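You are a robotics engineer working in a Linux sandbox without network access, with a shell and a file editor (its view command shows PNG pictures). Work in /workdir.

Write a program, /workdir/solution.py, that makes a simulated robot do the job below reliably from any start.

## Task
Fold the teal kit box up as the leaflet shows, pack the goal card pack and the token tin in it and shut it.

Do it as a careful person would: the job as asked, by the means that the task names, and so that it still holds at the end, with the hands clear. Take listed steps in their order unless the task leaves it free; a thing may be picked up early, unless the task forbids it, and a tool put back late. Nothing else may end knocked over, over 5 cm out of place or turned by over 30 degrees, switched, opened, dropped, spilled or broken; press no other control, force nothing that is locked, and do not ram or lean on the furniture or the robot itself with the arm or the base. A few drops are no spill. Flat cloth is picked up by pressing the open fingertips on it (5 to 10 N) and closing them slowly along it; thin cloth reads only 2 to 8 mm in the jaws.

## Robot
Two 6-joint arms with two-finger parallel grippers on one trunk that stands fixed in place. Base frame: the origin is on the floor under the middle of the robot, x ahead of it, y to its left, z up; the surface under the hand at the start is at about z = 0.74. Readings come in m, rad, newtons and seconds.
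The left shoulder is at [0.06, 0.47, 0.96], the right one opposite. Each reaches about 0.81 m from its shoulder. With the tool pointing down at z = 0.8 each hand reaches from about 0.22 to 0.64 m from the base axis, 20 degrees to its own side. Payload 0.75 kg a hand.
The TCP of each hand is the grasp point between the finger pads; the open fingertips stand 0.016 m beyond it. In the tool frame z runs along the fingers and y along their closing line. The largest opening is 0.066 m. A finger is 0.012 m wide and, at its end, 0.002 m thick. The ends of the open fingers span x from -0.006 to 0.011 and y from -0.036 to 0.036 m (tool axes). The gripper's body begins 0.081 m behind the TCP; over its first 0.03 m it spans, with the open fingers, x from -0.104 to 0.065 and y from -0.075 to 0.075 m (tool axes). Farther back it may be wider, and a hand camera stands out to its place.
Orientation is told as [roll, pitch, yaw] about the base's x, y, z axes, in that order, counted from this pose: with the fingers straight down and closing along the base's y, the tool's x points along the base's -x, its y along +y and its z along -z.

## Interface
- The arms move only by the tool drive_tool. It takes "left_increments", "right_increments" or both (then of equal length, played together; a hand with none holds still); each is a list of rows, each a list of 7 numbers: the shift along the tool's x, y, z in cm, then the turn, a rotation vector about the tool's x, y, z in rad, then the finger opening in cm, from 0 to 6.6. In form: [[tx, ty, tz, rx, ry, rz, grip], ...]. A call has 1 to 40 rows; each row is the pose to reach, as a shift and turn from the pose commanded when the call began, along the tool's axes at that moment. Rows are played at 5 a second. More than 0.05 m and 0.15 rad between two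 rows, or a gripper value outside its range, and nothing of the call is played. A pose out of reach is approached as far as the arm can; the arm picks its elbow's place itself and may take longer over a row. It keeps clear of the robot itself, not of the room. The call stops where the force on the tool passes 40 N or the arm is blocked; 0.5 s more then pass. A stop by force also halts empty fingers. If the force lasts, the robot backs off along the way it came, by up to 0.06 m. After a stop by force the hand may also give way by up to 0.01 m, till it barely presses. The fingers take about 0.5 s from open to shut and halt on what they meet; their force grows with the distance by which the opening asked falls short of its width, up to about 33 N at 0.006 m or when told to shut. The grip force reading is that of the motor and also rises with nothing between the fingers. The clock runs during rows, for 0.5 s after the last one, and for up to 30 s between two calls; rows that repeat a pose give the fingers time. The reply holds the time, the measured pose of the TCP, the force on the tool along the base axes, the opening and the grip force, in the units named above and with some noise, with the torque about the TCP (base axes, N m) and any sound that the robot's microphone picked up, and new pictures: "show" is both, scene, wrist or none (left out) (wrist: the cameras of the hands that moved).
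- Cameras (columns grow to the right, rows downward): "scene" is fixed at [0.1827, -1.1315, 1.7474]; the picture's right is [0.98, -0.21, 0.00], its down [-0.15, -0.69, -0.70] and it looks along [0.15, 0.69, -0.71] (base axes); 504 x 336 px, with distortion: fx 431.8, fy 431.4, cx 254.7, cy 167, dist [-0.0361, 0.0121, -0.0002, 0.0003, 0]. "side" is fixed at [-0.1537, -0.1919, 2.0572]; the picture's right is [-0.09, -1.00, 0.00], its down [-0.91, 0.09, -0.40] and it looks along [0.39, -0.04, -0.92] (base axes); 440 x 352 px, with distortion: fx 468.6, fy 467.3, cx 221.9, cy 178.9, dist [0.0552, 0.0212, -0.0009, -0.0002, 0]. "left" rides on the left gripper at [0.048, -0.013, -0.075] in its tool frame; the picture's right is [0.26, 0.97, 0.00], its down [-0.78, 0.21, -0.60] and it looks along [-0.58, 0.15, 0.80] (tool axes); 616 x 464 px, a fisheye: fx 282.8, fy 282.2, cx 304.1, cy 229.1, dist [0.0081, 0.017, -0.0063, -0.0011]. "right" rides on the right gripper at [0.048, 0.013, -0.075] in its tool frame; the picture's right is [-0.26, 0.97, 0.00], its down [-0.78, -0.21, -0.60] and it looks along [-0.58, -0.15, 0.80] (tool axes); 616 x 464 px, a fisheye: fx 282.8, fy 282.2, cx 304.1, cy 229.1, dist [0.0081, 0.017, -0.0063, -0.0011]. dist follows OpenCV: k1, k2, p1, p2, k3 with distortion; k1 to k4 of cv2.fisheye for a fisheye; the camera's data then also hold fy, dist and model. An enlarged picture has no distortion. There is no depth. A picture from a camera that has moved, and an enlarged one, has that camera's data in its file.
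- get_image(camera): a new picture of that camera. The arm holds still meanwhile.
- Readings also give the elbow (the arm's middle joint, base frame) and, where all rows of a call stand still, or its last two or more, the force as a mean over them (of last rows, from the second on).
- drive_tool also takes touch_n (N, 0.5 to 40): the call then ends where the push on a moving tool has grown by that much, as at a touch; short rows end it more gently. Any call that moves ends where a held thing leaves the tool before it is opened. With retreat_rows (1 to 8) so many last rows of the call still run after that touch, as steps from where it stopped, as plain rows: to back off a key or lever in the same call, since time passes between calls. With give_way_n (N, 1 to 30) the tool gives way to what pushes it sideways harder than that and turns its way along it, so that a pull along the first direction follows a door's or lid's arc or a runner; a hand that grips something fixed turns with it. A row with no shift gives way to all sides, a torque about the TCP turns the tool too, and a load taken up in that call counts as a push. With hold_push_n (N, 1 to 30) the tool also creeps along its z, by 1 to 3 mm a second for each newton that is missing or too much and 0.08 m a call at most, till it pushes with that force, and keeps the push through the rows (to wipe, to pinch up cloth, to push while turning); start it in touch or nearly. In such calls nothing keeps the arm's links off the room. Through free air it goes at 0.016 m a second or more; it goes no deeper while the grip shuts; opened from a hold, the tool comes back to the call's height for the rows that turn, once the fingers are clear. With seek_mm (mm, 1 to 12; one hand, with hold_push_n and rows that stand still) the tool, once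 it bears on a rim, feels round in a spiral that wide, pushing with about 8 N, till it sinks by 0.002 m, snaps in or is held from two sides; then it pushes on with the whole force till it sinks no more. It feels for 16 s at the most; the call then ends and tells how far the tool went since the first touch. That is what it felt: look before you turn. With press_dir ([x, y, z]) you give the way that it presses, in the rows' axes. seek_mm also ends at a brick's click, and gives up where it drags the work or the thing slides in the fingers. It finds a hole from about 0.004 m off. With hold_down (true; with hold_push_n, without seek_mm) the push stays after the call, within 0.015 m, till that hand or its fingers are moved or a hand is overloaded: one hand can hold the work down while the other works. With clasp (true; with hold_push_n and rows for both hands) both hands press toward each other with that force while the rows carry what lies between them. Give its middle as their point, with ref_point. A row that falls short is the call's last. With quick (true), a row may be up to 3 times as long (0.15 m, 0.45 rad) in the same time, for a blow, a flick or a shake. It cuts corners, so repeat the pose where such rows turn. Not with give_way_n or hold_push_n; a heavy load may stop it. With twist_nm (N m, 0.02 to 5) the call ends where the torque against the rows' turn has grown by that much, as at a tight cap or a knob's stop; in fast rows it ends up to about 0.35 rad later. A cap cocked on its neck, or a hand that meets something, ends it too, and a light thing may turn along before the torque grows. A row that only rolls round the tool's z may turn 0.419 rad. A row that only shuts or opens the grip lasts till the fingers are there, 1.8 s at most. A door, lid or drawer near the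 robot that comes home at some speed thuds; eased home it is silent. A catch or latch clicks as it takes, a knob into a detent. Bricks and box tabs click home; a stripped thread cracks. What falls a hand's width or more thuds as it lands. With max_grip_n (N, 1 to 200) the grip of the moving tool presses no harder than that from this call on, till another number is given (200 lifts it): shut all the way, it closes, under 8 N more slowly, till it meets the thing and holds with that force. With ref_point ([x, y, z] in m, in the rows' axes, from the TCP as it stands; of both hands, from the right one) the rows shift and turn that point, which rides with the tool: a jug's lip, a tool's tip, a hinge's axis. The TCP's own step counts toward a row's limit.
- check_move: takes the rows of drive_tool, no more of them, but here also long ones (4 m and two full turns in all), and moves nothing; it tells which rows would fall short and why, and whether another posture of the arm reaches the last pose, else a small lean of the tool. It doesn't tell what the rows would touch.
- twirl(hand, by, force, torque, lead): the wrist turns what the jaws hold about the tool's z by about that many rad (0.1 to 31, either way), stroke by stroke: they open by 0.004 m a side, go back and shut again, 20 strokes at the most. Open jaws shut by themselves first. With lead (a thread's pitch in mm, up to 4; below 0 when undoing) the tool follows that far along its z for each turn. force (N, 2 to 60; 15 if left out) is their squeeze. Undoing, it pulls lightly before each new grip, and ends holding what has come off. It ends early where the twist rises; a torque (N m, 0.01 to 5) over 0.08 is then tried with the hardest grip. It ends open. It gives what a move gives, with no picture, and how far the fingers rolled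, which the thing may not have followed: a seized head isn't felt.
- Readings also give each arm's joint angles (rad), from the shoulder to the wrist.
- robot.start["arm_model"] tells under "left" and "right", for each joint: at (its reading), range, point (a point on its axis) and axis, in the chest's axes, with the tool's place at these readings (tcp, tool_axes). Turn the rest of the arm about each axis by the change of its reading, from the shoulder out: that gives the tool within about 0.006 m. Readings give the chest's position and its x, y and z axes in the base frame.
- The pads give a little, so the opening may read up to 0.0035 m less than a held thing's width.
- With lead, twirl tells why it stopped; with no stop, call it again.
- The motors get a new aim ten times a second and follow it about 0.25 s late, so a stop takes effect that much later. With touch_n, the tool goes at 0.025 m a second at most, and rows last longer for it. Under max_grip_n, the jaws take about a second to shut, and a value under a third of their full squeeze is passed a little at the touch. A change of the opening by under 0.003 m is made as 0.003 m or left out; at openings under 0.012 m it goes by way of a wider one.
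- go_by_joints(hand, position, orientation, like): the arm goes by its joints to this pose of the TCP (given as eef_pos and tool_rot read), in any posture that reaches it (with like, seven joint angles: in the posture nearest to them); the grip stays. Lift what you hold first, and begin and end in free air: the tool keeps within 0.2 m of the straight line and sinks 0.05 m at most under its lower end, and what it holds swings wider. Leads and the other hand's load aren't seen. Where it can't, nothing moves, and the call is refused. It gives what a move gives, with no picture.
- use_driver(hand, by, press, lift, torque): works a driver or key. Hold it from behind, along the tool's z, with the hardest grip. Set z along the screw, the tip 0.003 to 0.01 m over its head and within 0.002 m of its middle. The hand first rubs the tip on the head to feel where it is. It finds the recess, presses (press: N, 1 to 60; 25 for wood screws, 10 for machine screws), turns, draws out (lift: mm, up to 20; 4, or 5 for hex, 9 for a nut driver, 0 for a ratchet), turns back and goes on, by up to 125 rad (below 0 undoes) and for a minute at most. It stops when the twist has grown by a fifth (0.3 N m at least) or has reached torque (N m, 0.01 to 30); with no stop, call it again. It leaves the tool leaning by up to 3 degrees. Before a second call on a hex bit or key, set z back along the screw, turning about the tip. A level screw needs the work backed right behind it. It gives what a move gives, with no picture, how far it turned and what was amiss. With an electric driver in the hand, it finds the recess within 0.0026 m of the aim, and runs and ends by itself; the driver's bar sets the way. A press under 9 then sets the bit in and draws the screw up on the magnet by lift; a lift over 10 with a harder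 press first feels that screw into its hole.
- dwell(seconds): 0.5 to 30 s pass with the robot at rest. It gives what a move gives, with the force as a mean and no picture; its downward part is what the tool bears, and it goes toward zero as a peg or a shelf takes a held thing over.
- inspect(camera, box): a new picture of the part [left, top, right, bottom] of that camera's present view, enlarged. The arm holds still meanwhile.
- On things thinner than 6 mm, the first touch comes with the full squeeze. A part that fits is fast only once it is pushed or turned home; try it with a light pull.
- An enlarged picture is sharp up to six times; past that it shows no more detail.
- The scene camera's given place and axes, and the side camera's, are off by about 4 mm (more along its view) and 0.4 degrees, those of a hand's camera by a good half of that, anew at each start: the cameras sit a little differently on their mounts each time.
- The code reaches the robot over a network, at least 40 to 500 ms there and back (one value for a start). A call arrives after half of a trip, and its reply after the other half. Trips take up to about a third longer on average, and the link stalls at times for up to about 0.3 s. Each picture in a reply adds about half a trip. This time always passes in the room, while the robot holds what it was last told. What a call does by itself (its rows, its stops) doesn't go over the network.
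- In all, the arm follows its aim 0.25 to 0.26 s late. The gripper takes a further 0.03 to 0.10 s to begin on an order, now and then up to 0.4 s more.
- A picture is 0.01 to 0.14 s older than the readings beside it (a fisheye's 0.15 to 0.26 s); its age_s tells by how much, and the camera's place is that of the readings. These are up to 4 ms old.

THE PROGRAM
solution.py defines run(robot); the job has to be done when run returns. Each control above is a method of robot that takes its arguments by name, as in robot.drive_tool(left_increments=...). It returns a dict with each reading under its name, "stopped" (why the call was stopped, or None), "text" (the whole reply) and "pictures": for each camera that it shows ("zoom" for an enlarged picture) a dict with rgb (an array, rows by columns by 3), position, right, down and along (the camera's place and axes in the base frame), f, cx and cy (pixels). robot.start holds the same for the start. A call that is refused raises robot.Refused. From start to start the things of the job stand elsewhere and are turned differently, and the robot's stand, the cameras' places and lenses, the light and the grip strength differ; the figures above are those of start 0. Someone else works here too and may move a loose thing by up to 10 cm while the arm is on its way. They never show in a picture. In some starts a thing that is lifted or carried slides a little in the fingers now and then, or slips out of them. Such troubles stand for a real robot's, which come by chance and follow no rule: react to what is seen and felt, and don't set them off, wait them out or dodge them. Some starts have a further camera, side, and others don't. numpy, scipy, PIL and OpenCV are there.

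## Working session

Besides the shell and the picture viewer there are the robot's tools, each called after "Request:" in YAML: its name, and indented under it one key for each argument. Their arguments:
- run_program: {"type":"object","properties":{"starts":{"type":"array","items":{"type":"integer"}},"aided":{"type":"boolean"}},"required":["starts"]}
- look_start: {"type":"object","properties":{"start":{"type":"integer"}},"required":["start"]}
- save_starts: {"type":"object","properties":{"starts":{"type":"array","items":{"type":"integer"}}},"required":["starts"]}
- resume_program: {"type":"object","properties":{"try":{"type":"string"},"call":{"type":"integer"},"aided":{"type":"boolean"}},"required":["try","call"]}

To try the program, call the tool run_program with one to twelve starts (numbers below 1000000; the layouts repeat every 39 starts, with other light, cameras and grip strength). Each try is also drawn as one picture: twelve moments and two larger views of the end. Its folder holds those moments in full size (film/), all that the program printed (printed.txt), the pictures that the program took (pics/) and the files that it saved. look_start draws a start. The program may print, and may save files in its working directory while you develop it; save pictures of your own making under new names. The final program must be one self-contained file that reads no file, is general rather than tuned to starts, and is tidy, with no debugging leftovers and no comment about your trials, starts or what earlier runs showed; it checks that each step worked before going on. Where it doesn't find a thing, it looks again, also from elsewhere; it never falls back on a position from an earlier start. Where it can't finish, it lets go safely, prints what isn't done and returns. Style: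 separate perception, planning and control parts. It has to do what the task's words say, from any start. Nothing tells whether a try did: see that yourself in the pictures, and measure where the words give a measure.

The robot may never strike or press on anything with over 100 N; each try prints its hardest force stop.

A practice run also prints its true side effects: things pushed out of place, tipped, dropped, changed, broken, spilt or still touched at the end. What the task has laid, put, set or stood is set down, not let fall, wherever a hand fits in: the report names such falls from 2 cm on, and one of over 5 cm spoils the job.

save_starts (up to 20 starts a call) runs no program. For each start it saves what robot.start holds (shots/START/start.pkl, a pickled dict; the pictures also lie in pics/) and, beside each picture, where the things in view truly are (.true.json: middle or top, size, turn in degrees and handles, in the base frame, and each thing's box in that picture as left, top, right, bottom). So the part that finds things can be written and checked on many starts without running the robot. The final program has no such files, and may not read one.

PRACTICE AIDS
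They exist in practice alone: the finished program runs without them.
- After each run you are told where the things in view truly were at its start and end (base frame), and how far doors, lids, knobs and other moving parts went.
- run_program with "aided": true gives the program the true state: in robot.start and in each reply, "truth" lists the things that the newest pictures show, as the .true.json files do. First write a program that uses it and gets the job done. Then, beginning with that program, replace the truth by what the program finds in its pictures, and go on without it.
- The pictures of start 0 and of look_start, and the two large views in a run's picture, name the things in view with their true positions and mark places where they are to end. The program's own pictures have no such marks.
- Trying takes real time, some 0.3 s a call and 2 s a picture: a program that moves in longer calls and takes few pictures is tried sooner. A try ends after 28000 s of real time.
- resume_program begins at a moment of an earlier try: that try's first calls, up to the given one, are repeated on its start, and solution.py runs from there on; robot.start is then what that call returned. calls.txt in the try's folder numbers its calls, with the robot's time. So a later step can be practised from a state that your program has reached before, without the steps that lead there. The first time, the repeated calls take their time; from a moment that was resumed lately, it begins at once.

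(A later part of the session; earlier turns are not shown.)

```bash
cd /workdir && cat src/30_mover.py src/32_steps.py
```

```text
# ======================================================================================
# Planning: waypoints
# ======================================================================================

TIP = vec(3, 0, 16)
FREE = (0, 0, 0)

Pose = namedtuple("Pose", "tcp axes grip force point")
Pose.__doc__ = "A hand's pose in the base frame, its opening, and the force that a point of it exerts."

Way = namedtuple("Way", "at axes point grip force step turn rows", defaults=(None,) * 5 + (20, 0.11, 1))
Way.__doc__ = """A waypoint in the box frame: the tool's point goes to a place with given axes, opening and force.
What is left out stays as it is; step (mm) and turn (rad) limit one row."""


class Mover:
    """Turns waypoints into rows of poses."""

    def __init__(self):
        self.work = Box()
        self.pose = {hand: Pose(np.zeros(3), TOOL_DOWN, OPEN, np.zeros(3), TIP) for hand in HANDS}

    def goal(self, pose, way):
        point = pose.point if way.point is None else vec(*way.point)
        axes = pose.axes if way.axes is None else self.work.axes @ way.axes
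        at = pose.tcp + pose.axes @ point if way.at is None else self.work.to_base(way.at)
        force = pose.force if way.force is None else self.work.axes @ vec(*way.force)
        return Pose(at - axes @ point, axes, pose.grip if way.grip is None else way.grip, force, point)

    def legs(self, hand, ways):
        """Start, goal and number of rows for each waypoint."""
        pose, legs = self.pose[hand], []
        for way in ways:
            goal = self.goal(pose, way)
            shift = goal.tcp - pose.tcp + (goal.axes - pose.axes) @ goal.point
            size = max(way.rows, length(shift) / way.step, length((goal.force - pose.force) * (1, 1, 0.5)) / 3.5,
                       length(rotation_vector(pose.axes.T @ goal.axes)) / way.turn)
            legs.append((pose, goal, int(np.ceil(size - 1e-6))))
            pose = goal
        return legs

    @staticmethod
    def between(start, goal, share):
        axes = start.axes @ rotation(rotation_vector(start.axes.T @ goal.axes) * share)
        at = (1 - share) * (start.tcp + start.axes @ goal.point) + share * (goal.tcp + goal.axes @ goal.point)
        return goal._replace(tcp=at - axes @ goal.point, axes=axes, force=start.force + (goal.force - start.force) * share)

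    def move(self, **ways):
        """Move one hand or both; lists of equal length keep in step. Options of drive_tool may come along."""
        options = {key: ways.pop(key) for key in list(ways) if key not in HANDS}
        legs = {hand: self.legs(hand, ways[hand]) for hand in ways}
        counts = {hand: [leg[2] for leg in legs[hand]] for hand in ways}
        if len(ways) == 2 and len(legs[LEFT]) == len(legs[RIGHT]):
            counts = dict.fromkeys(HANDS, np.maximum(*counts.values()))
        self.play({hand: [self.between(start, goal, (i + 1) / count)
                          for (start, goal, _), count in zip(legs[hand], counts[hand]) for i in range(count)]
                   for hand in ways}, **options)

    def go(self, hand, *ways, **options):
        self.move(**{hand: ways}, **options)

    def aim(self, hand):
        """Where the hand's working point is meant to be, in the box frame."""
        pose = self.pose[hand]
        return self.work.to_own(pose.tcp + pose.axes @ pose.point)


# ======================================================================================
# Planning: the hands' moves for each fold
# ======================================================================================

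PRESS = 15.0
SHUT = 0.0
HEEL, TOE = (9, 0, 16), (-3, 0, 16)     # the fingertips' edges that touch first when the tool is pitched
ROLLED = 57                             # the most that a hand can roll with a fingertip on the table


def springy(angle):
    """The part of a first fold that springs back."""
    return min(angle, 22.5 + 0.325 * (angle - 22.5))


def direction(degrees, s=1):
    """A direction in the v-z plane, counted from the v axis (s = 1) or from its opposite (s = -1)."""
    return vec(0, s * cos(degrees), sin(degrees))


class Crease(namedtuple("Crease", "pivot flat raised radius offset stiffness rest lowest")):
    """A panel that a fingertip pushes round its crease, from the direction flat toward raised.

    The fingertip stays at a radius from the crease and an offset behind the panel.
    """

    def axes(self, angle):
        flat, raised = vec(*self.flat), vec(*self.raised)
        return np.array([cos(angle) * flat + sin(angle) * raised, cos(angle) * raised - sin(angle) * flat,
                         np.cross(flat, raised)])

    def at(self, angle):
        point = self.pivot + vec(self.radius, -self.offset, 0) @ self.axes(angle)
        return np.maximum(point, (-np.inf, -np.inf, self.lowest))

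    def force(self, angle):
        return vec(0, self.stiffness * np.clip(angle - self.rest, 0, springy(angle)) / self.radius, 0)


def press_on(spot, force=PRESS):
    return [Way(spot + 28 * UP, step=14), Way(spot + 8 * UP, step=10), Way(spot, step=3), Way(force=-force * UP)]


def lift_off(spot, height=90):
    return [Way(force=FREE), Way(spot + 25 * UP, step=10), Way(spot + height * UP)]


def bracing(force):
    """For the hand that holds the box down while the other one pushes with a force."""
    return Way(force=(-force[0] / 2, -force[1] / 2, -PRESS))


def capped(vector, limit):
    return vector * min(1, limit / (length(vector) + 1e-9))


def swing(hands, hand, crease, angles, limit=6, posture=lambda angle: None):
    """Push a panel through the angles, adding the force that turns out to be missing. Returns the last force."""
    extra = np.zeros(3)
    for angle in angles:
        force = crease.force(angle) @ crease.axes(angle) + extra
        hands.move(**{hand: [Way(crease.at(angle), posture(angle), force=force, step=3.5)],
                      OTHER[hand]: [bracing(force)]})
        if hands.tip(OTHER[hand])[2] > hands.aim(OTHER[hand])[2] + 8:
            raise Trouble("the box is lifting the hand that holds it down")
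        extra = capped(extra + 0.7 * hands.missing(hand), limit)
    return force @ crease.axes(angles[-1]).T


def overfold(hands, hand, crease, first, peak, back, limit=6, posture=lambda angle: None):
    """Bend a crease so far that it stays where it should, and let it spring back."""
    first = max(first, crease.rest - 15)
    force = swing(hands, hand, crease, [*np.linspace(first, peak, int((peak - first) / 16) + 2), peak], limit, posture)
    angles = np.linspace(peak, back, 4)[1:]
    forces = [share * force @ crease.axes(angle) for angle, share in zip(angles, (0.5, 0.2, 0))]
    hands.move(**{hand: [Way(crease.at(a), posture(a), force=f, step=5) for a, f in zip(angles, forces)],
                  OTHER[hand]: [bracing(f) for f in forces]})


def strain(hands, steps, limit):
    """Take both hands through pairs of waypoints, adding the forces that turn out to be missing."""
    extra = {hand: np.zeros(3) for hand in HANDS}
    for ways in steps:
        hands.move(**{hand: [way._replace(force=way.force + extra[hand])] for hand, way in ways.items()})
        for hand, way in ways.items():
            if way.at is not None:
                extra[hand] = capped(extra[hand] + 0.65 * hands.missing(hand), limit)


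def on_lid(u, radius, angle):
    return vec(u, LID_V, 2) + radius * direction(angle)


def crease_lid(hands, peak):
    """Lift the lid by its flap, beyond the table's end, while the back wall is held down."""
    u, spot = 30, vec(-55, 98, 2)

    def arc(first, last, count, step):
        return [Way(on_lid(u, 147, angle) - 5 * UP, step=step) for angle in np.linspace(first, last, count)]

    hands.approach(left=Way((u, 305, 110), attitude(0, 0, -55), (3, 33, 16), OPEN),
                   right=Way(spot + (0, -30, 80), attitude(90, 42), HEEL, SHUT))
    hands.move(left=[Way((u, 305, 40)), Way((u, 300, -14), step=8), Way((u, 262, -14), step=8)],
               right=press_on(spot, 14))
    hands.go(LEFT, *arc(0, peak, 13, 10), Way(), *arc(peak, 25, 7, 14), Way((u, 305, 70), step=12))
    hands.move(left=[Way((u, 305, 150))], right=lift_off(spot))


OVER_LID = Way((0, 140, 110), attitude(-90, 5), TIP, SHUT)


def reach_under(hands, panel, ways):
    """Get the right hand's lower finger under a panel. Pressing the creased lid down tips the blank up for that."""
    if hands.work[panel] < 28:
        hands.go(LEFT, Way(on_lid(0, 40, 50), step=15), *[Way(on_lid(0, 40, a), step=5) for a in (35, 20, 7)],
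                 Way(force=-2 * UP))
    hands.go(RIGHT, *ways)
    if hands.work[panel] < 28:
        hands.go(LEFT, Way(force=FREE), *[Way(on_lid(0, 40, a), step=5) for a in (25, 45)], Way((0, 140, 75), step=15))


def fold_side(hands, s, peak):
    name, v, spot = SIDE_NAME[s] + " side", -58, vec(-30 * s, 10, 2)
    hands.approach(left=OVER_LID, right=Way((143 * s, v - 36, 110), attitude(27 * s, 0, ROLLED), (3, -35, 4), OPEN))
    reach_under(hands, name, [Way((143 * s, v - 36, 30), step=15), Way((142 * s, v - 34, 11), step=8),
                              Way((122 * s, v, 8), step=8)])
    hands.go(LEFT, Way(spot + 65 * UP, attitude(-90, 20), HEEL, OPEN), *press_on(spot))
    crease = Crease((FLOOR_U * s, v, MID), (s, 0, 0), UP, 30, 9.35, 3.6, hands.work[name], 8)
    overfold(hands, RIGHT, crease, 30, peak, 80)
    hands.move(left=lift_off(spot), right=[Way((125 * s, v, 40), step=6), Way((125 * s, v, 110))])


def fold_ear(hands, s, f, peak):
    """Push the front (f = -1) or back (f = 1) ear of a side round, while the other hand holds the opposite wall."""
    hand, name = (LEFT if f > 0 else RIGHT), f"{SIDE_NAME[s]} {END_NAME[f]} ear"
    side, spot = min(hands.work[SIDE_NAME[s] + " side"], 88), vec(0, -92 * f, 2)
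    inward = vec(-s * sin(side), 0, cos(side))
    pivot = vec(FLOOR_U * s, EAR_V * f, MID) + 17 * vec(s * cos(side), 0, sin(side))
    crease = Crease(pivot, (0, f, 0), inward, 35, 8, 1.1, hands.work[name], 10)

    def posture(angle):
        lean = vec(s * np.interp(angle, (25, 90, 150), (23, 0, -20)), f * np.interp(angle, (0, 70), (10, 20)))
        return leaning(-55 * f * (s > 0), length(lean), np.arctan2(lean[1], lean[0]) / DEG)

    first = max(crease.rest - 25, 0)
    entry = crease._replace(offset=22).at(first)
    hands.approach(**{hand: Way(entry + 90 * UP, posture(0), (3, 0, 14), SHUT),
                      OTHER[hand]: Way(spot + 90 * UP, attitude(90 * f, 20), HEEL, OPEN)})
    hands.move(**{hand: [Way(entry + 40 * UP), Way(entry, step=10)], OTHER[hand]: press_on(spot)})
    overfold(hands, hand, crease, first + 20, peak, 70, 3, posture)
    clear = crease._replace(offset=16).at(65)
    hands.move(**{hand: [Way(clear, step=6), Way(clear + 90 * UP, step=15)], OTHER[hand]: lift_off(spot)})


def on_inner_wall(wall, top, inner, radius):
    """A point in the inner wall at given hinge angles, and the direction in which folding moves it."""
    point = vec(0, -FLOOR_V, MID) + WALL * direction(wall, -1) + WALL_TOP * direction(wall + top, -1)
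    return point + radius * direction(wall + top + inner, -1), direction(wall + top + inner + 90, -1)


def crease_inner_wall(hands):
    """Pinch the inner wall and turn it up, so that it will lean inward once the front wall stands."""
    pinch = vec(0, -141, 28)

    def turned(wall, top, inner, share=1.0):
        return Way(on_inner_wall(wall, top, inner, 19.6)[0], attitude(0, 0, 90 - wall - top - inner), TIP,
                   force=-2.8 * share * UP, step=4, turn=0.1)

    hands.approach(left=OVER_LID, right=Way((0, -205, 80), attitude(0, 0, ROLLED), (3, -33, 16), OPEN))
    reach_under(hands, "front wall", [Way((0, -200, 38), step=12), Way(pinch, step=10)])
    hands.move(left=[Way((0, 170, 130))],
               right=[*[Way(pinch, point=(3, -w / 2, 16), grip=w) for w in (55, 44, 33, 22, 12)],
                      Way(pinch, point=(3, -1, 16), grip=SHUT, rows=4)])
    hands.go(RIGHT, turned(8, 16, 28), turned(3, 20, 50), turned(2, 22, 75), turned(2, 22, 95), Way(rows=2),
             turned(2, 12, 75, 0.5), turned(2, 4, 52, 0), Way(grip=30, rows=3))
    hands.go(RIGHT, Way(hands.aim(RIGHT) + (0, -25, 40), step=10), Way(hands.aim(RIGHT) + (0, -40, 80)))


def lock_front(hands):
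    """Raise the front wall, roll the inner wall down over the ears and press its tabs home."""
    u, spot, radius, low = 42, vec(0, 30, 2), 29, 20
    hands.approach(left=OVER_LID, right=Way((u, -175, 90), attitude(0, 0, ROLLED), (3, -33, 16), OPEN))
    reach_under(hands, "front wall", [Way((u, -175, 60)), Way((u, -98, 18), step=10)])
    hands.go(LEFT, Way(spot + 80 * UP, attitude(-90, 31), HEEL, SHUT), *press_on(spot))
    wall = Crease((u, -FLOOR_V, MID), (0, -1, 0), UP, 30, 2, 3.4, hands.work["front wall"], 5)
    swing(hands, RIGHT, wall, (45, 60, 75, 88), 3)

    def rolled(top, inner, height, slack=0):
        point, push = on_inner_wall(90, top, inner, radius)
        outer, point = vec(u, -FLOOR_V - MID, height), point - MID * push + (u, 0, 0)
        span = point - outer
        way = Way(outer, attitude(0, 0, min(np.arctan2(span[2], span[1]) / DEG, ROLLED)),
                  (3, -(length(span) + slack) / 2, 16), length(span) + slack, (0, 4, -2), 4, 0.1)
        return {RIGHT: way, LEFT: bracing(way.force)}

    strain(hands, [rolled(0, 50, 30, 14), rolled(0, 60, 28), rolled(5, 80, 24), rolled(15, 100, low),
                   rolled(30, 112, low), rolled(45, 118, low), rolled(55, 120, low)], 3)
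    hands.go(RIGHT, Way(grip=SHUT, rows=4))
    ridge = vec(-62, -67.5, 47)
    hands.go(LEFT, *lift_off(spot, 60), Way((-62, 60, 80), leaning(-90, 18, 170), TIP), Way(ridge + 30 * UP))
    hands.go(LEFT, Way(ridge + 8 * UP, step=8), Way(ridge, step=2), Way(force=-15 * UP))
    for _ in range(2):
        hands.go(RIGHT, Way(grip=12, rows=4))
        hands.go(RIGHT, Way(grip=SHUT, rows=4))
    hands.go(RIGHT, Way(force=FREE), Way(grip=30, rows=3))
    hands.go(LEFT, *lift_off(ridge, 35), Way((-62, 60, 110)))
    hands.go(RIGHT, Way(hands.aim(RIGHT) + 80 * UP, step=12))


ABOVE_LID = (150, 95)


def hold_lid(hands, u):
    hands.go(RIGHT, Way(on_lid(u, 52, 40), step=12), *[Way(on_lid(u, 52, a), step=5) for a in (28, 14, 0)],
             Way(force=-PRESS * UP))


def free_lid(hands, u):
    hands.go(RIGHT, Way(force=FREE), *[Way(on_lid(u, 52, a), step=5) for a in (14, 28, 45)],
             Way((u, *ABOVE_LID), step=12))


def fold_wing(hands, s, peak):
    name, v = SIDE_NAME[s] + " wing", 218
    hands.approach(left=Way((126 * s, v + 50, 140), attitude(-22 * s, 0, -ROLLED), (3, 30, 4), 56),
                   right=Way((0, *ABOVE_LID), attitude(0, 0, 20), TIP, SHUT))
    hands.go(LEFT, Way((128 * s, v + 50, 55), step=15), Way((124 * s, v + 30, 35), step=10), Way((109 * s, v, 11), step=8))
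    hold_lid(hands, 0)
    overfold(hands, LEFT, Crease((WING_U * s, v, MID), (s, 0, 0), UP, 26, 9.35, 3.2, hands.work[name], 8), 30, peak, 95)
    hands.move(left=[Way((100 * s, v, 60), step=6), Way((100 * s, v + 30, 130))], right=[bracing(FREE)])
    free_lid(hands, 0)


def fold_flap(hands, peak):
    u, held = 35, -45
    hands.approach(left=Way((u, 320, 130), attitude(0, 0, -ROLLED), (3, 34, 15), OPEN),
                   right=Way((held, *ABOVE_LID), attitude(0, 0, 20), TIP, SHUT))
    hands.go(LEFT, Way((u, 330, 45), step=15), Way((u, 274, 10), step=8))
    hold_lid(hands, held)
    overfold(hands, LEFT, Crease((u, FLAP_V, MID), (0, 1, 0), UP, 26, 2.35, 3.2, hands.work["flap"], 2), 35, peak, 60)
    hands.move(left=[Way((u, 285, 45), step=6), Way((u, 300, 130))], right=[bracing(FREE)])
    free_lid(hands, held)


FRONT_RIDGE = vec(0, -69, 46)
OVER_RIDGE = Way(FRONT_RIDGE + (0, -10, 70), attitude(-90, -40), TOE, OPEN)


def behind_lid(wall, lid, radius, offset=2.5):
    """A point behind the lid at given hinge angles, and the direction in which shutting moves it."""
    push = direction(wall + lid + 90)
    return vec(0, FLOOR_V, MID) + WALL * direction(wall) + radius * direction(wall + lid) - offset * push, push


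def raise_back_wall(hands):
    """Slide the fingertips down behind the lid and push the back wall upright."""
    hands.approach(left=Way((0, 310, 130), attitude(-90, 49), TOE, SHUT), right=OVER_RIDGE)
    hands.move(left=[Way((0, 290, 35), step=15), Way((0, 215, 20), step=8)], right=press_on(FRONT_RIDGE, 14))
    hands.go(LEFT, *[Way(behind_lid(wall, lid, 100)[0], step=8) for wall, lid in ((0, 24), (3, 37), (5, 50), (7, 58))],
             Way(behind_lid(7, 58, 60)[0], step=8), Way(behind_lid(7, 58, 30)[0], force=(0, -2, 0), step=6),
             Way((0, 116, 10), force=(0, -3, 0), step=4))

    def pushed(angle, radius=33, share=1.0):
        push = direction(angle + 90)
        force = share * (3.4 * springy(angle) / radius * push - (0, 1.5 * (angle < 40), 0))
        return Way(vec(0, FLOOR_V, MID) + radius * direction(angle) - (6 - angle / 18) * push, force=force, step=4)

    ways = [pushed(22, 38), pushed(34, 35), pushed(50), pushed(70), pushed(90), pushed(93)]
    strain(hands, [{LEFT: way, RIGHT: bracing(way.force)} for way in ways], 5)
    hands.move(left=[pushed(80, share=0.6), pushed(60, share=0.2), pushed(40, share=0), Way((0, 150, 35))],
               right=[bracing(FREE)])
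    hands.move(left=[Way((0, 230, 90)), Way((0, 250, 200))], right=lift_off(FRONT_RIDGE, 70))


def spanning(lid, force):
    """The left hand with its lower finger behind the upright back wall and its upper one on the lid."""
    points = np.array([behind_lid(90, lid, radius, 2.35)[0] for radius in np.linspace(40, 66, 261)])
    back = FLOOR_V + MID - points[:, 1]
    down = np.sqrt(np.maximum((OPEN + 1) ** 2 - back ** 2, 0))
    i = np.abs(points[:, 2] - down - (24 + 0.4 * (90 - lid))).argmin()
    return Way(points[i], attitude(0, 0, -np.arctan2(down[i], back[i]) / DEG), force=vec(*force), step=3, turn=0.06)


def shut_lid(hands):
    """Bring the lid over, bend the flap in behind the front wall and press the lid home."""
    def pushed(wall, lid, roll):
        point, push = behind_lid(wall, lid, 58, 2.35)
        return Way(point, attitude(0, 0, -roll), force=3.4 * max(lid - 33, 0) / 58 * push, step=5)

    hands.approach(left=Way((0, 240, 200), attitude(0, 0, -48), (3, -34, 16), OPEN), right=OVER_RIDGE)
    hands.move(left=[Way((0, 200, 120)), Way((0, 160, 100))], right=press_on(FRONT_RIDGE, 14))
    hands.go(LEFT, pushed(35, 28, 48), pushed(48, 33, 48), pushed(60, 38, 46), pushed(75, 44, 42), pushed(85, 50, 38),
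             pushed(90, 56, 35), spanning(62, (0, -1.5, -1.6)))
    hands.move(left=[Way(force=-1.6 * UP)], right=[Way(force=FREE)])
    hands.go(RIGHT, Way((0, -84, 52), step=6), Way((0, -95, 70), attitude(-90, -25), step=8))
    tucks = [(62, -76, 68, 0, 1.6), (62, -69, 63, 1.5, 1.6), (62, -62, 59, 2.8, 1.6), (62, -57, 56, 3.2, 1.6),
             (62, -57, 56, 3.2, 1.6), (67, -56, 51, 3.5, 3), (72, -56, 50, 3.5, 7), (77, -57, 50, 4, 9), (81, -61, 50, 3, 10)]
    strain(hands, [{LEFT: spanning(lid, (0, -push, -weight)),
                    RIGHT: Way((0, v, z), force=vec(0, push, 0.2 * weight * (lid > 62)), step=3)}
                   for lid, v, z, push, weight in tucks], 4)
    hands.move(left=[spanning(86, (0, 0, -10))], right=[Way((0, -75, 53), force=FREE, step=4)])
    edge = vec(0, -45, 46)
    hands.go(RIGHT, Way((0, -75, 85), step=8), Way(edge + 39 * UP, step=8), Way(edge, step=4), Way(force=-6 * UP))
    start = hands.aim(LEFT)
    hands.go(LEFT, Way(force=FREE), Way(start + (0, 10, 25), step=4), Way(start + (0, 90, 120)))
    hands.go(RIGHT, Way(force=FREE), Way(edge + 14 * UP, step=2), Way(edge + 54 * UP, step=8), Way((0, -120, 130)))
```

```bash
cd /workdir && cat src/33_stages.py src/34_planner.py src/36_views.py
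```

```text
class Stage(namedtuple("Stage", "name step supports goals peak", defaults=(None,))):
    """A fold: its moves, the points of the box that need table under them, and (least, aim, most) for hinges.

    The first of the goals is the hinge that the step bends up to the peak angle, if it has one.
    """

    def act(self, hands, more=0):
        return self.step(hands) if self.peak is None else self.step(hands, peak=min(self.peak + more, 185))

    def expected(self, box):
        return box.folded({hinge: aim for hinge, (_, aim, _) in self.goals.items()})

    def done(self, box):
        return all(least <= box[hinge] <= most for hinge, (least, _, most) in self.goals.items())


def reach_in(hands):
    """Stands for packing when the box's place is chosen: either hand can reach the whole floor."""
    for u in (-40, 30):
        hands.approach(**{hand: Way((u, 0, 8), attitude(), TIP, OPEN) for hand in HANDS})


def make_stages():
    """The folds in the leaflet's order. Creases of the lid can only be bent while the back wall lies flat."""
    floor, tipped = [(84, 80), (-84, 80)], [(0, 165), (80, 120), (-80, 120)]
    stages = [Stage("crease the lid", crease_lid, [(-55, 115), (0, 150)], {"lid": (17, 24, 45)}, 72)]
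    stages += [Stage(f"raise the {name} side", partial(fold_side, s=s), tipped, {name + " side": (74, 82, 98)}, 158)
               for s, name in SIDE_NAME.items()]
    for f, goal, peak in ((1, (82, 88, 105), 165), (-1, (70, 81, 95), 155)):
        stages += [Stage(f"turn in the {name} {END_NAME[f]} ear", partial(fold_ear, s=s, f=f), [(40, 105), (-40, 105)],
                         {f"{name} {END_NAME[f]} ear": goal}, peak) for s, name in SIDE_NAME.items()]
    stages += [
        Stage("crease the inner wall", crease_inner_wall, tipped, {"inner wall": (35, 54, 130)}),
        Stage("lock the front wall", lock_front, tipped,
              {"front wall": (82, 90, 98), "wall top": (55, 80, 110), "inner wall": (75, 100, 125),
               "far front ear": (0, 90, 180), "near front ear": (0, 90, 180)})]
    stages += [Stage(f"turn in the {SIDE_NAME[s]} wing", partial(fold_wing, s=s), [(80, 235), (-80, 235)],
                     {SIDE_NAME[s] + " wing": (85, 91, 115)}, 172) for s in (-1, 1)]
    return stages + [
        Stage("turn in the flap", fold_flap, [(70, 250), (-70, 250)], {"flap": (48, 60, 80)}, 113),
        Stage("raise the back wall", raise_back_wall, floor, {"back wall": (28, 43, 95)}),
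        Stage("pack the box", reach_in, floor, {}),
        Stage("shut the lid", shut_lid, floor, {"back wall": (82, 89, 98), "lid": (85, 92, 105), "flap": (60, 88, 120)})]


STAGES = make_stages()


# ======================================================================================
# Planning: the hands' moves for shifting things
# ======================================================================================

GRIP_FORCE = 10.0
HOVER = 75.0

Hold = namedtuple("Hold", "hand way grips")
Hold.__doc__ = "How a hand takes something, in that thing's own frame: between the fingers, or pressing on it."


def fingertip(pitch):
    return TIP if pitch == 0 else HEEL if pitch > 0 else TOE


def holds_on_box(box):
    """Ways to take the box: one hand pinches its locked front wall, or both press on what lies flat."""
    def pressing(hand, v, heading, pitch, roll=0):
        return Hold(hand, Way(vec(0, v, 2), attitude(heading, pitch, roll), fingertip(pitch), SHUT), False)

    if box["front wall"] > 75 and box["wall top"] > 55:
        return [[Hold(hand, Way(vec(0, -68, 24), attitude(0, pitch), TIP, 36), True)]
                for hand in HANDS for pitch in (-15, 0, 15)]
    if box["front wall"] > 20:
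        return [[pressing(LEFT, 95, -90, 25), pressing(RIGHT, -35, 0, 0, 8)]]
    return [[pressing(LEFT, v, -90, left), pressing(RIGHT, -92, 90, right)]
            for v, left, right in ((92, 22, 22), (92, 22, 35), (35, 35, 35))]


def holds_on_top(thing):
    """Ways to press both fingertips on a thing's top."""
    return [Hold(hand, Way((thing.base + THING_HEIGHT - 1) * UP, attitude(heading, pitch), HEEL, 30), False)
            for hand in HANDS for heading in ([0] if thing.round else range(0, 180, 30)) for pitch in (15, 35, 50)]


def grips_on(thing):
    """Ways to take a thing between the fingers."""
    return [Hold(hand, Way((thing.base + 5 + 0.06 * abs(pitch)) * UP, attitude(90, pitch), (3, 0, 15), OPEN), True)
            for hand in HANDS for pitch in (-15, 0, 15, 28)]


def hover(hold):
    return hold.way._replace(at=hold.way.at + HOVER * UP - (*(HOVER / 2 * hold.way.axes[:2, 2]), 0), grip=OPEN)


def between_places(first, last, step=10.0):
    count = int(max(length(last[:2] - first[:2]), 1.5 * abs(last[2] - first[2])) / step) + 2
    return np.linspace(first, last, count)


def ridden(work, hold, place, **changes):
    """The waypoint that takes the held work to a place."""
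    moved = work.moved(place)
    return Way(work.to_own(moved.to_base(hold.way.at)), work.axes.T @ moved.axes @ hold.way.axes, **changes)


def slide(hands, holds, place, force):
    """Pinch the work, or press on it with a force, and slide it over the table to a place."""
    work, pinched = hands.work, holds[0].grips
    weight = 0 if pinched else force
    holds = {hold.hand: hold for hold in holds}
    ends = {hand: ridden(work, hold, place).at for hand, hold in holds.items()}
    pushes = {hand: weight * (capped(ends[hand] - hold.way.at, 10) / 30 - UP) for hand, hold in holds.items()}
    hands.move(**{hand: [Way(grip=hold.way.grip), Way(hold.way.at + 50 * UP, hold.way.axes), *press_on(hold.way.at, weight)]
                  for hand, hold in holds.items()})
    if pinched:
        hands.move(**{hand: [Way(grip=SHUT, rows=5)] for hand in holds}, max_grip_n=2 * GRIP_FORCE)
    hands.move(**{hand: [ridden(work, hold, p, force=pushes[hand]) for p in between_places(work.place, place)] + [Way()]
                  for hand, hold in holds.items()})
    for _ in range(3):
        misses = {hand: (ends[hand] - hands.tip(hand)) * (1, 1, 0) for hand in holds}
        if max(map(length, misses.values())) > 3.5:
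            hands.move(**{hand: [Way(hands.aim(hand) + capped(misses[hand], 20), step=8)] for hand in holds})
    hands.move(**{hand: [Way(ends[hand], force=-weight * UP, grip=hold.way.grip, rows=4), *lift_off(ends[hand], HOVER)]
                  for hand, hold in holds.items()}, max_grip_n=200)


def transfer(hands, hold, route, base):
    """Grip the work, carry it along a route of (x, y, yaw, height) and set it down on a surface at height base."""
    work, hand, at = hands.work, hold.hand, hold.way.at

    def carried_to(place, height, step):
        way = ridden(work, hold, place, step=step)
        return way._replace(at=way.at + (height - work.base) * UP)

    hands.go(hand, Way(at + 50 * UP, hold.way.axes), Way(at + 22 * UP, step=12, rows=3), Way(at, step=6), Way(rows=2))
    hands.go(hand, Way(grip=SHUT, rows=6), max_grip_n=GRIP_FORCE)
    if abs(hands.width(hand) + 1.5 - 2 * work.half[0]) > 5:
        hands.go(hand, Way(grip=OPEN, rows=3), Way(at + HOVER * UP, step=12), max_grip_n=200)
        raise Trouble(f"the fingers missed the {work.name}")
    hands.holding = hand
    place = route[-1, :3]
    hands.go(hand, *[carried_to(row[:3], row[3], 14) for row in route], Way(rows=2),
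             carried_to(place, base + 8, 8), carried_to(place, base - 1, 2), Way(rows=2))
    hands.holding = None
    hands.go(hand, Way(grip=min(2 * work.half[0] + 9, OPEN), rows=4), carried_to(place, base + 25, 5),
             carried_to(place, base + HOVER, 14), max_grip_n=200)
# ======================================================================================
# Planning: where on the table each step can be done
# ======================================================================================

PLACES = np.array(list(product(np.arange(250, 461, 14), np.arange(-200, 181, 14), np.arange(-42, 43, 6))), float)
SPOTS = np.array(list(product(np.arange(260, 641, 20), np.arange(-440, 321, 20), np.arange(0, 360, 30))), float)
HOPELESS = -12.0


class Rehearsal(Mover):
    """Records the poses of a step without a robot."""

    def __init__(self, work):
        super().__init__()
        self.work, self.poses = work, {hand: [] for hand in HANDS}

    def play(self, paths, **_):
        for hand, path in paths.items():
            self.poses[hand] += path
            self.pose[hand] = path[-1]

    def approach(self, **ways):
        self.play({hand: [self.goal(self.pose[hand], way)] for hand, way in ways.items()})

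    def tip(self, hand):
        return self.aim(hand)

    def width(self, hand):
        return self.pose[hand].grip

    def missing(self, _):
        return np.zeros(3)


def thinned(rows, cell):
    """The indices of one row for each occupied cell."""
    return np.unique(np.round(rows / cell), axis=0, return_index=True)[1]


def hand_points(pose):
    ribs = [np.linspace(finger[:4], finger[4:], 4).reshape(-1, 3) for finger in fingers(pose.grip)]
    return np.vstack([*ribs, GRIPPER_BODY]) @ pose.axes.T + pose.tcp


def reach_margin(hand, tcp, axes):
    """How far poses are from the arm's limits, at 3 mm for a degree."""
    joints = inverse(hand, tcp, axes) / DEG
    low, high = vec(-170, -100, 22, -168, 13, -168), vec(170, 67, 160, 168, 122, 168)
    return 3 * np.minimum(joints - low, high - joints).min(-1)


def carried(points, places):
    """Points that ride with the work, for each of its places (x, y, yaw)."""
    moved = points @ about(2, -places[:, 2]) + np.c_[places[:, :2], np.zeros(len(places))][:, None]
    return moved.astype(np.float32)


class Walls:
    """The box as an obstacle: its panels from some height up."""

    def __init__(self, box, lowest=8):
        points = np.vstack([box.points(), box.outline()])
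        self.tree = cKDTree(points[points[:, 2] > TABLE + lowest])

    def distance(self, points):
        return np.minimum(self.tree.query(points, distance_upper_bound=50)[0], 50)


class Demand:
    """What moves ask of the work's place: reach for the arms, free room, and table under some of its points."""

    def __init__(self, step, work, supports=((0, 0),), solid=True):
        rehearsal = Rehearsal(work.moved((0, 0, 0)))
        step(rehearsal)
        self.poses, cloud = {}, [rehearsal.work.outline()] if solid else []
        for hand, poses in rehearsal.poses.items():
            if poses:
                tcp, axes = np.array([pose.tcp for pose in poses]), np.array([pose.axes for pose in poses])
                keep = thinned(np.c_[tcp, 200 * axes[..., 2], 100 * axes[..., 0]], 30)
                self.poses[hand] = tcp[keep], axes[keep]
                cloud += [hand_points(pose) for pose in poses]
        cloud = np.vstack(cloud)
        self.cloud = cloud[thinned(cloud, 16 if solid else 1)]
        self.low = self.cloud[self.cloud[:, 2] < TABLE + 45]
        self.supports = np.array([(*point, TABLE) for point in supports], float)

    @classmethod
    def of_hold(cls, hold, work):
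        def step(hands):
            hands.approach(**{hold.hand: hold.way})
            hands.approach(**{hold.hand: hover(hold)})
        return cls(step, work, solid=False)

    def margins(self, places, room, obstacles=()):
        """The least room to spare at each place."""
        turns = about(2, places[:, 2])[:, None]
        margins = np.min([reach_margin(hand, carried(tcp, places), turns @ axes).min(1)
                          for hand, (tcp, axes) in self.poses.items()], 0)
        margins = np.minimum(margins, room.support(carried(self.supports, places)).min(1))
        good = margins > HOPELESS
        margins[good] = np.minimum(margins[good], room.clearance(carried(self.cloud, places[good])).min(1))
        return self.among(margins, places, obstacles)

    def among(self, margins, places, obstacles):
        margins = margins.copy()
        for obstacle in obstacles:
            good = margins > HOPELESS
            points, spare = (self.cloud, 2) if isinstance(obstacle, Walls) else (self.low, 6)
            margins[good] = np.minimum(margins[good], obstacle.distance(carried(points, places[good])).min(1) - spare)
        return margins


def alike(thing, place):
    """All places at which the thing lies just the same."""
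    return np.array([place + (0, 0, turn) for turn in range(0, 360, 30 if thing.round else 180)])


def toward(first, last):
    """The last place, with its yaw counted the short way from the first."""
    return vec(*last[:2], first[2] + wrap(last[2] - first[2]))


Shift = namedtuple("Shift", "margin thing hold place base")
Shift.__doc__ = "A planned shift: the thing (turned as the hold needs it), and the place and height where it ends."


class Planner:
    """Chooses places for the box, and ways to get it and the other things where they are needed."""

    def __init__(self, room):
        self.room, self.demands, self.maps = room, {}, {}
        box = Box()
        for stage in STAGES:
            self.demands[stage.name] = Demand(stage.act, box, stage.supports)
            self.maps[stage.name] = self.demands[stage.name].margins(PLACES, room)
            box = stage.expected(box)

    def margins(self, stage, things):
        return self.demands[stage.name].among(self.maps[stage.name], PLACES, things)

    def margin(self, stage, place, things):
        return self.demands[stage.name].margins(place[None], self.room, things)[0]

    def suits(self, stage, place, things):
        """Whether the box can stay where it is."""
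        margin = self.margin(stage, place, things)
        return margin >= 4 or margin >= self.margins(stage, things).max() - 8

    def station(self, stages, box, things):
        """A place that suits the first stage and as many as possible of those after it, with a free way to it."""
        score = self.margins(stages[0], things)
        wanted = min(14, score.max() - 3)
        for stage in stages[1:]:
            both = np.minimum(score, self.margins(stage, things))
            if both.max() < wanted:
                break
            score = both
        score = np.minimum(score, 26) - 0.02 * length(PLACES[:, :2] - box.place[:2]) - 0.08 * np.abs(PLACES[:, 2])
        outline = box.moved((0, 0, 0)).outline()[::3]

        def way_there(i):
            swept = carried(outline, between_places(box.place, PLACES[i], 20)[1:])
            return min(self.room.clearance(swept).min(), *[thing.distance(swept).min() - 6 for thing in things], 0)

        return PLACES[max(np.argsort(-score)[:80], key=lambda i: score[i] + way_there(i))]

    def in_the_way(self, stages, box, things):
        """The thing that lies on the box or leaves too little room for one of the stages, if any."""
        for thing in things:
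            if thing.distance(box.points()).min() < 2:
                return thing
        for stage in stages:
            free = self.maps[stage.name].max()
            if things and self.margins(stage, things).max() < min(free - 6, 3):
                return min(things, key=lambda thing: self.margins(stage, [thing]).max())
        return None

    def box_holds(self, box, place, things):
        """The best holds for sliding the box to a place."""
        path, walls = between_places(box.place, place, 30), Walls(box.moved((0, 0, 0)))

        def margin(hold):
            demand = Demand.of_hold(hold, box)
            from_walls = 25 if hold.grips else 5 * (walls.distance(demand.cloud).min() - 2)
            return min(demand.margins(path, self.room, things).min(), from_walls, 25) - 0.1 * tilt(hold)

        return max(holds_on_box(box), key=lambda holds: min(map(margin, holds)))

    def parking(self, stages, box, thing):
        """For each spot, how well a thing there keeps out of the way of the stages."""
        clouds = [box.outline(), box.points()]
        for i, stage in enumerate(stages):
            if not self.suits(stage, box.place, []):
                box = box.moved(self.station(stages[i:], box, []))
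            clouds.append(carried(self.demands[stage.name].low, box.place[None])[0])
        tree = cKDTree(np.vstack(clouds)[:, :2])
        rims = carried(thing.rim(count=12), SPOTS)[..., :2]
        return np.minimum(tree.query(rims)[0].min(1), tree.query(SPOTS[:, :2])[0] - min(thing.half)) / 2 - 4

    def shift(self, thing, values, box, others):
        """The best way to get a thing to a spot, given the value of each spot."""
        obstacles = [Walls(box), *others]
        flat = thing.moved((0, 0, 0), 0)
        values = np.minimum(np.minimum(values, 14), self.lying(flat, SPOTS, box, others))
        spots, values = SPOTS[values > HOPELESS], values[values > HOPELESS]
        options = []
        for hold in grips_on(thing) + holds_on_top(thing) * (thing.base == 0):
            demand, starts = Demand.of_hold(hold, thing), alike(thing, thing.place)
            at_starts = demand.margins(starts, self.room, obstacles)
            if at_starts.max() > HOPELESS:
                at_spots = np.minimum(values, demand.margins(spots, self.room, obstacles))
                for start, at_start in zip(starts, at_starts):
                    turns = np.abs(wrap(spots[:, 2] - start[2]))
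                    scores = np.minimum(at_spots, min(at_start, 20)) - 0.015 * length(spots[:, :2] - start[:2]) \
                        - 0.03 * turns - 99 * (turns > (100 if hold.grips else 65))
                    options += [(scores[i], hold, demand, start, toward(start, spots[i])) for i in np.argsort(-scores)[:6]]
        best = None
        for score, hold, demand, start, place in sorted(options, key=lambda option: -option[0])[:300]:
            if best and best.margin >= score:
                break
            path = between_places(start, place, 25)
            on_the_way = demand.margins(path, self.room, obstacles * (not hold.grips)).min()
            if not hold.grips:
                lying = self.lying(flat, path, box, others)
                on_the_way = min(on_the_way, 5 * (lying.min() - min(lying[0], 0)) + 20)
            if not best or min(score, on_the_way) > best.margin:
                best = Shift(min(score, on_the_way), thing.moved(start), hold, place, 0.0)
        return best

    def lying(self, thing, places, box, others):
        """The room that a thing would have round it on the table."""
        rims = carried(thing.moved((0, 0, 0)).outline()[48::3], places)
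        return np.min([self.room.clearance(rims), self.room.support(rims) - 10,
                       *[obstacle.distance(rims) - 14 for obstacle in (Walls(box, 0), *others)]], 0).min(1)

    def packings(self, thing, target, box, others):
        """Holds that can set a thing down at its target in the box: margin, hold and place."""
        obstacles, inside = [Walls(box), *others], thing.moved(target, CARD)
        places = alike(thing, target)
        for hold, inside_hold in zip(grips_on(thing), grips_on(inside)):
            demand = Demand.of_hold(inside_hold, inside)
            margins = demand.margins(places, self.room)
            margins = np.minimum(margins, 4 * demand.among(np.full(len(places), 50.0), places, obstacles))
            yield from ((margin, hold, place) for margin, place in zip(margins, places) if margin > 0)

    def packing(self, thing, target, box, others):
        """The best way to pack a thing from where it lies."""
        best, starts = None, alike(thing, thing.place)
        for margin, hold, place in self.packings(thing, target, box, others):
            demand = Demand.of_hold(hold, thing)
            for start, at_start in zip(starts, demand.margins(starts, self.room, [Walls(box), *others])):
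                end = toward(start, place)
                score = min(margin, at_start, 20) - 0.02 * abs(end[2] - start[2]) - 0.04 * tilt(hold)
                if not best or score > best.margin:
                    score = min(score, demand.margins(self.route(start, end, box, others)[:, :3], self.room).min() + 6)
                if not best or score > best.margin:
                    best = Shift(score, thing.moved(start), hold, end, CARD)
        return best

    def staging(self, thing, target, box, others):
        """For each spot, how well a thing could be packed from there."""
        values, flat = np.full(len(SPOTS), -99.0), thing.moved((0, 0, 0), 0)
        best = {}
        for margin, hold, _ in self.packings(flat, target, box, others):
            best[id(hold)] = max(margin, best.get(id(hold), (0,))[0]), hold
        for margin, hold in best.values():
            margins = Demand.of_hold(hold, flat).margins(SPOTS, self.room, [Walls(box), *others])
            values = np.maximum(values, np.minimum(margins - 8, margin))
        values = values.reshape(-1, 12)
        return np.max([np.roll(values, k, 1) for k in range(0, 12, 1 if thing.round else 6)], 0).ravel()

    @staticmethod
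    def route(start, end, box, others):
        """Rows of (x, y, yaw, height) that keep a carried thing low, and clear of the lid and all else."""
        corners = [start, end]
        u, v, _ = box.to_own((*start[:2], TABLE))
        if v > 30 and u > FLOOR_U and length(end[:2] - box.place[:2]) < FLOOR_U:
            corners.insert(1, vec(*box.to_base((150, 10, 0))[:2], (start[2] + end[2]) / 2))
        places = np.vstack([between_places(a, b, 14) for a, b in zip(corners, corners[1:])])
        points = np.vstack([box.points(), box.outline(), *[other.outline() for other in others]])
        points = points[points[:, 2] < TABLE + 50]
        near = length(places[:, None, :2] - points[:, :2]) < 78
        return np.c_[places, 11 + np.where(near, points[:, 2] - TABLE, 0).max(1)]


def tilt(hold):
    return np.arccos(-hold.way.axes[2, 2]) / DEG
GROUND = Box()

# Shifts from the left hand's lookout, and its heading, pitch and roll, for the pictures that calibrate it.
SURVEY = [((-10, 10, -85), (0, 0, -50)), ((-20, 0, -105), (30, 10, -25)), ((-10, 20, -75), (-15, -20, 0)),
          ((10, 40, -85), (-70, -5, 0)), ((0, 20, -75), (-90, 45, 0)), ((0, 20, -45), (-125, 15, 0)),
          ((-40, 0, -105), (-20, 25, 0)), ((0, 0, 0), (0, 0, 0))]


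def lookouts(box, shift=(0, 0, 0), angles=(0, 0, 0)):
    """Waypoints in the base frame from which the hands' cameras see the box; the right mirrors the left."""
    x, z = np.clip(box.place[0], 290, 400), max(215, box.outline()[:, 2].max() - TABLE + 55)
    nearest, ways = SHOULDER[LEFT][1] - np.sqrt(585 ** 2 - z ** 2 - (x - SHOULDER[LEFT][0]) ** 2), {}
    for hand, s, aside in ((LEFT, 1, 150), (RIGHT, -1, 110)):
        at = vec(x, max(s * box.place[1] + aside, nearest), z) + shift
        ways[hand] = Way(at * (1, s, 1), attitude(*vec(*angles) * (s, 1, s)), TIP, OPEN, FREE)
    return ways


def nodding(box, pitch, outward=0):
    """The lookouts, with the hands pitched about their wrists."""
    return lookouts(box, (216 * sin(pitch), outward, 0), (0, pitch, 0))


def aside(box, hand, work):
    """Where an idle hand waits, in the frame of the work."""
    way = lookouts(box)[hand]
    at = GROUND.to_base((310, 320 * np.sign(way.at[1]), way.at[2]))
    return way._replace(at=work.to_own(at), axes=work.axes.T @ way.axes)
```

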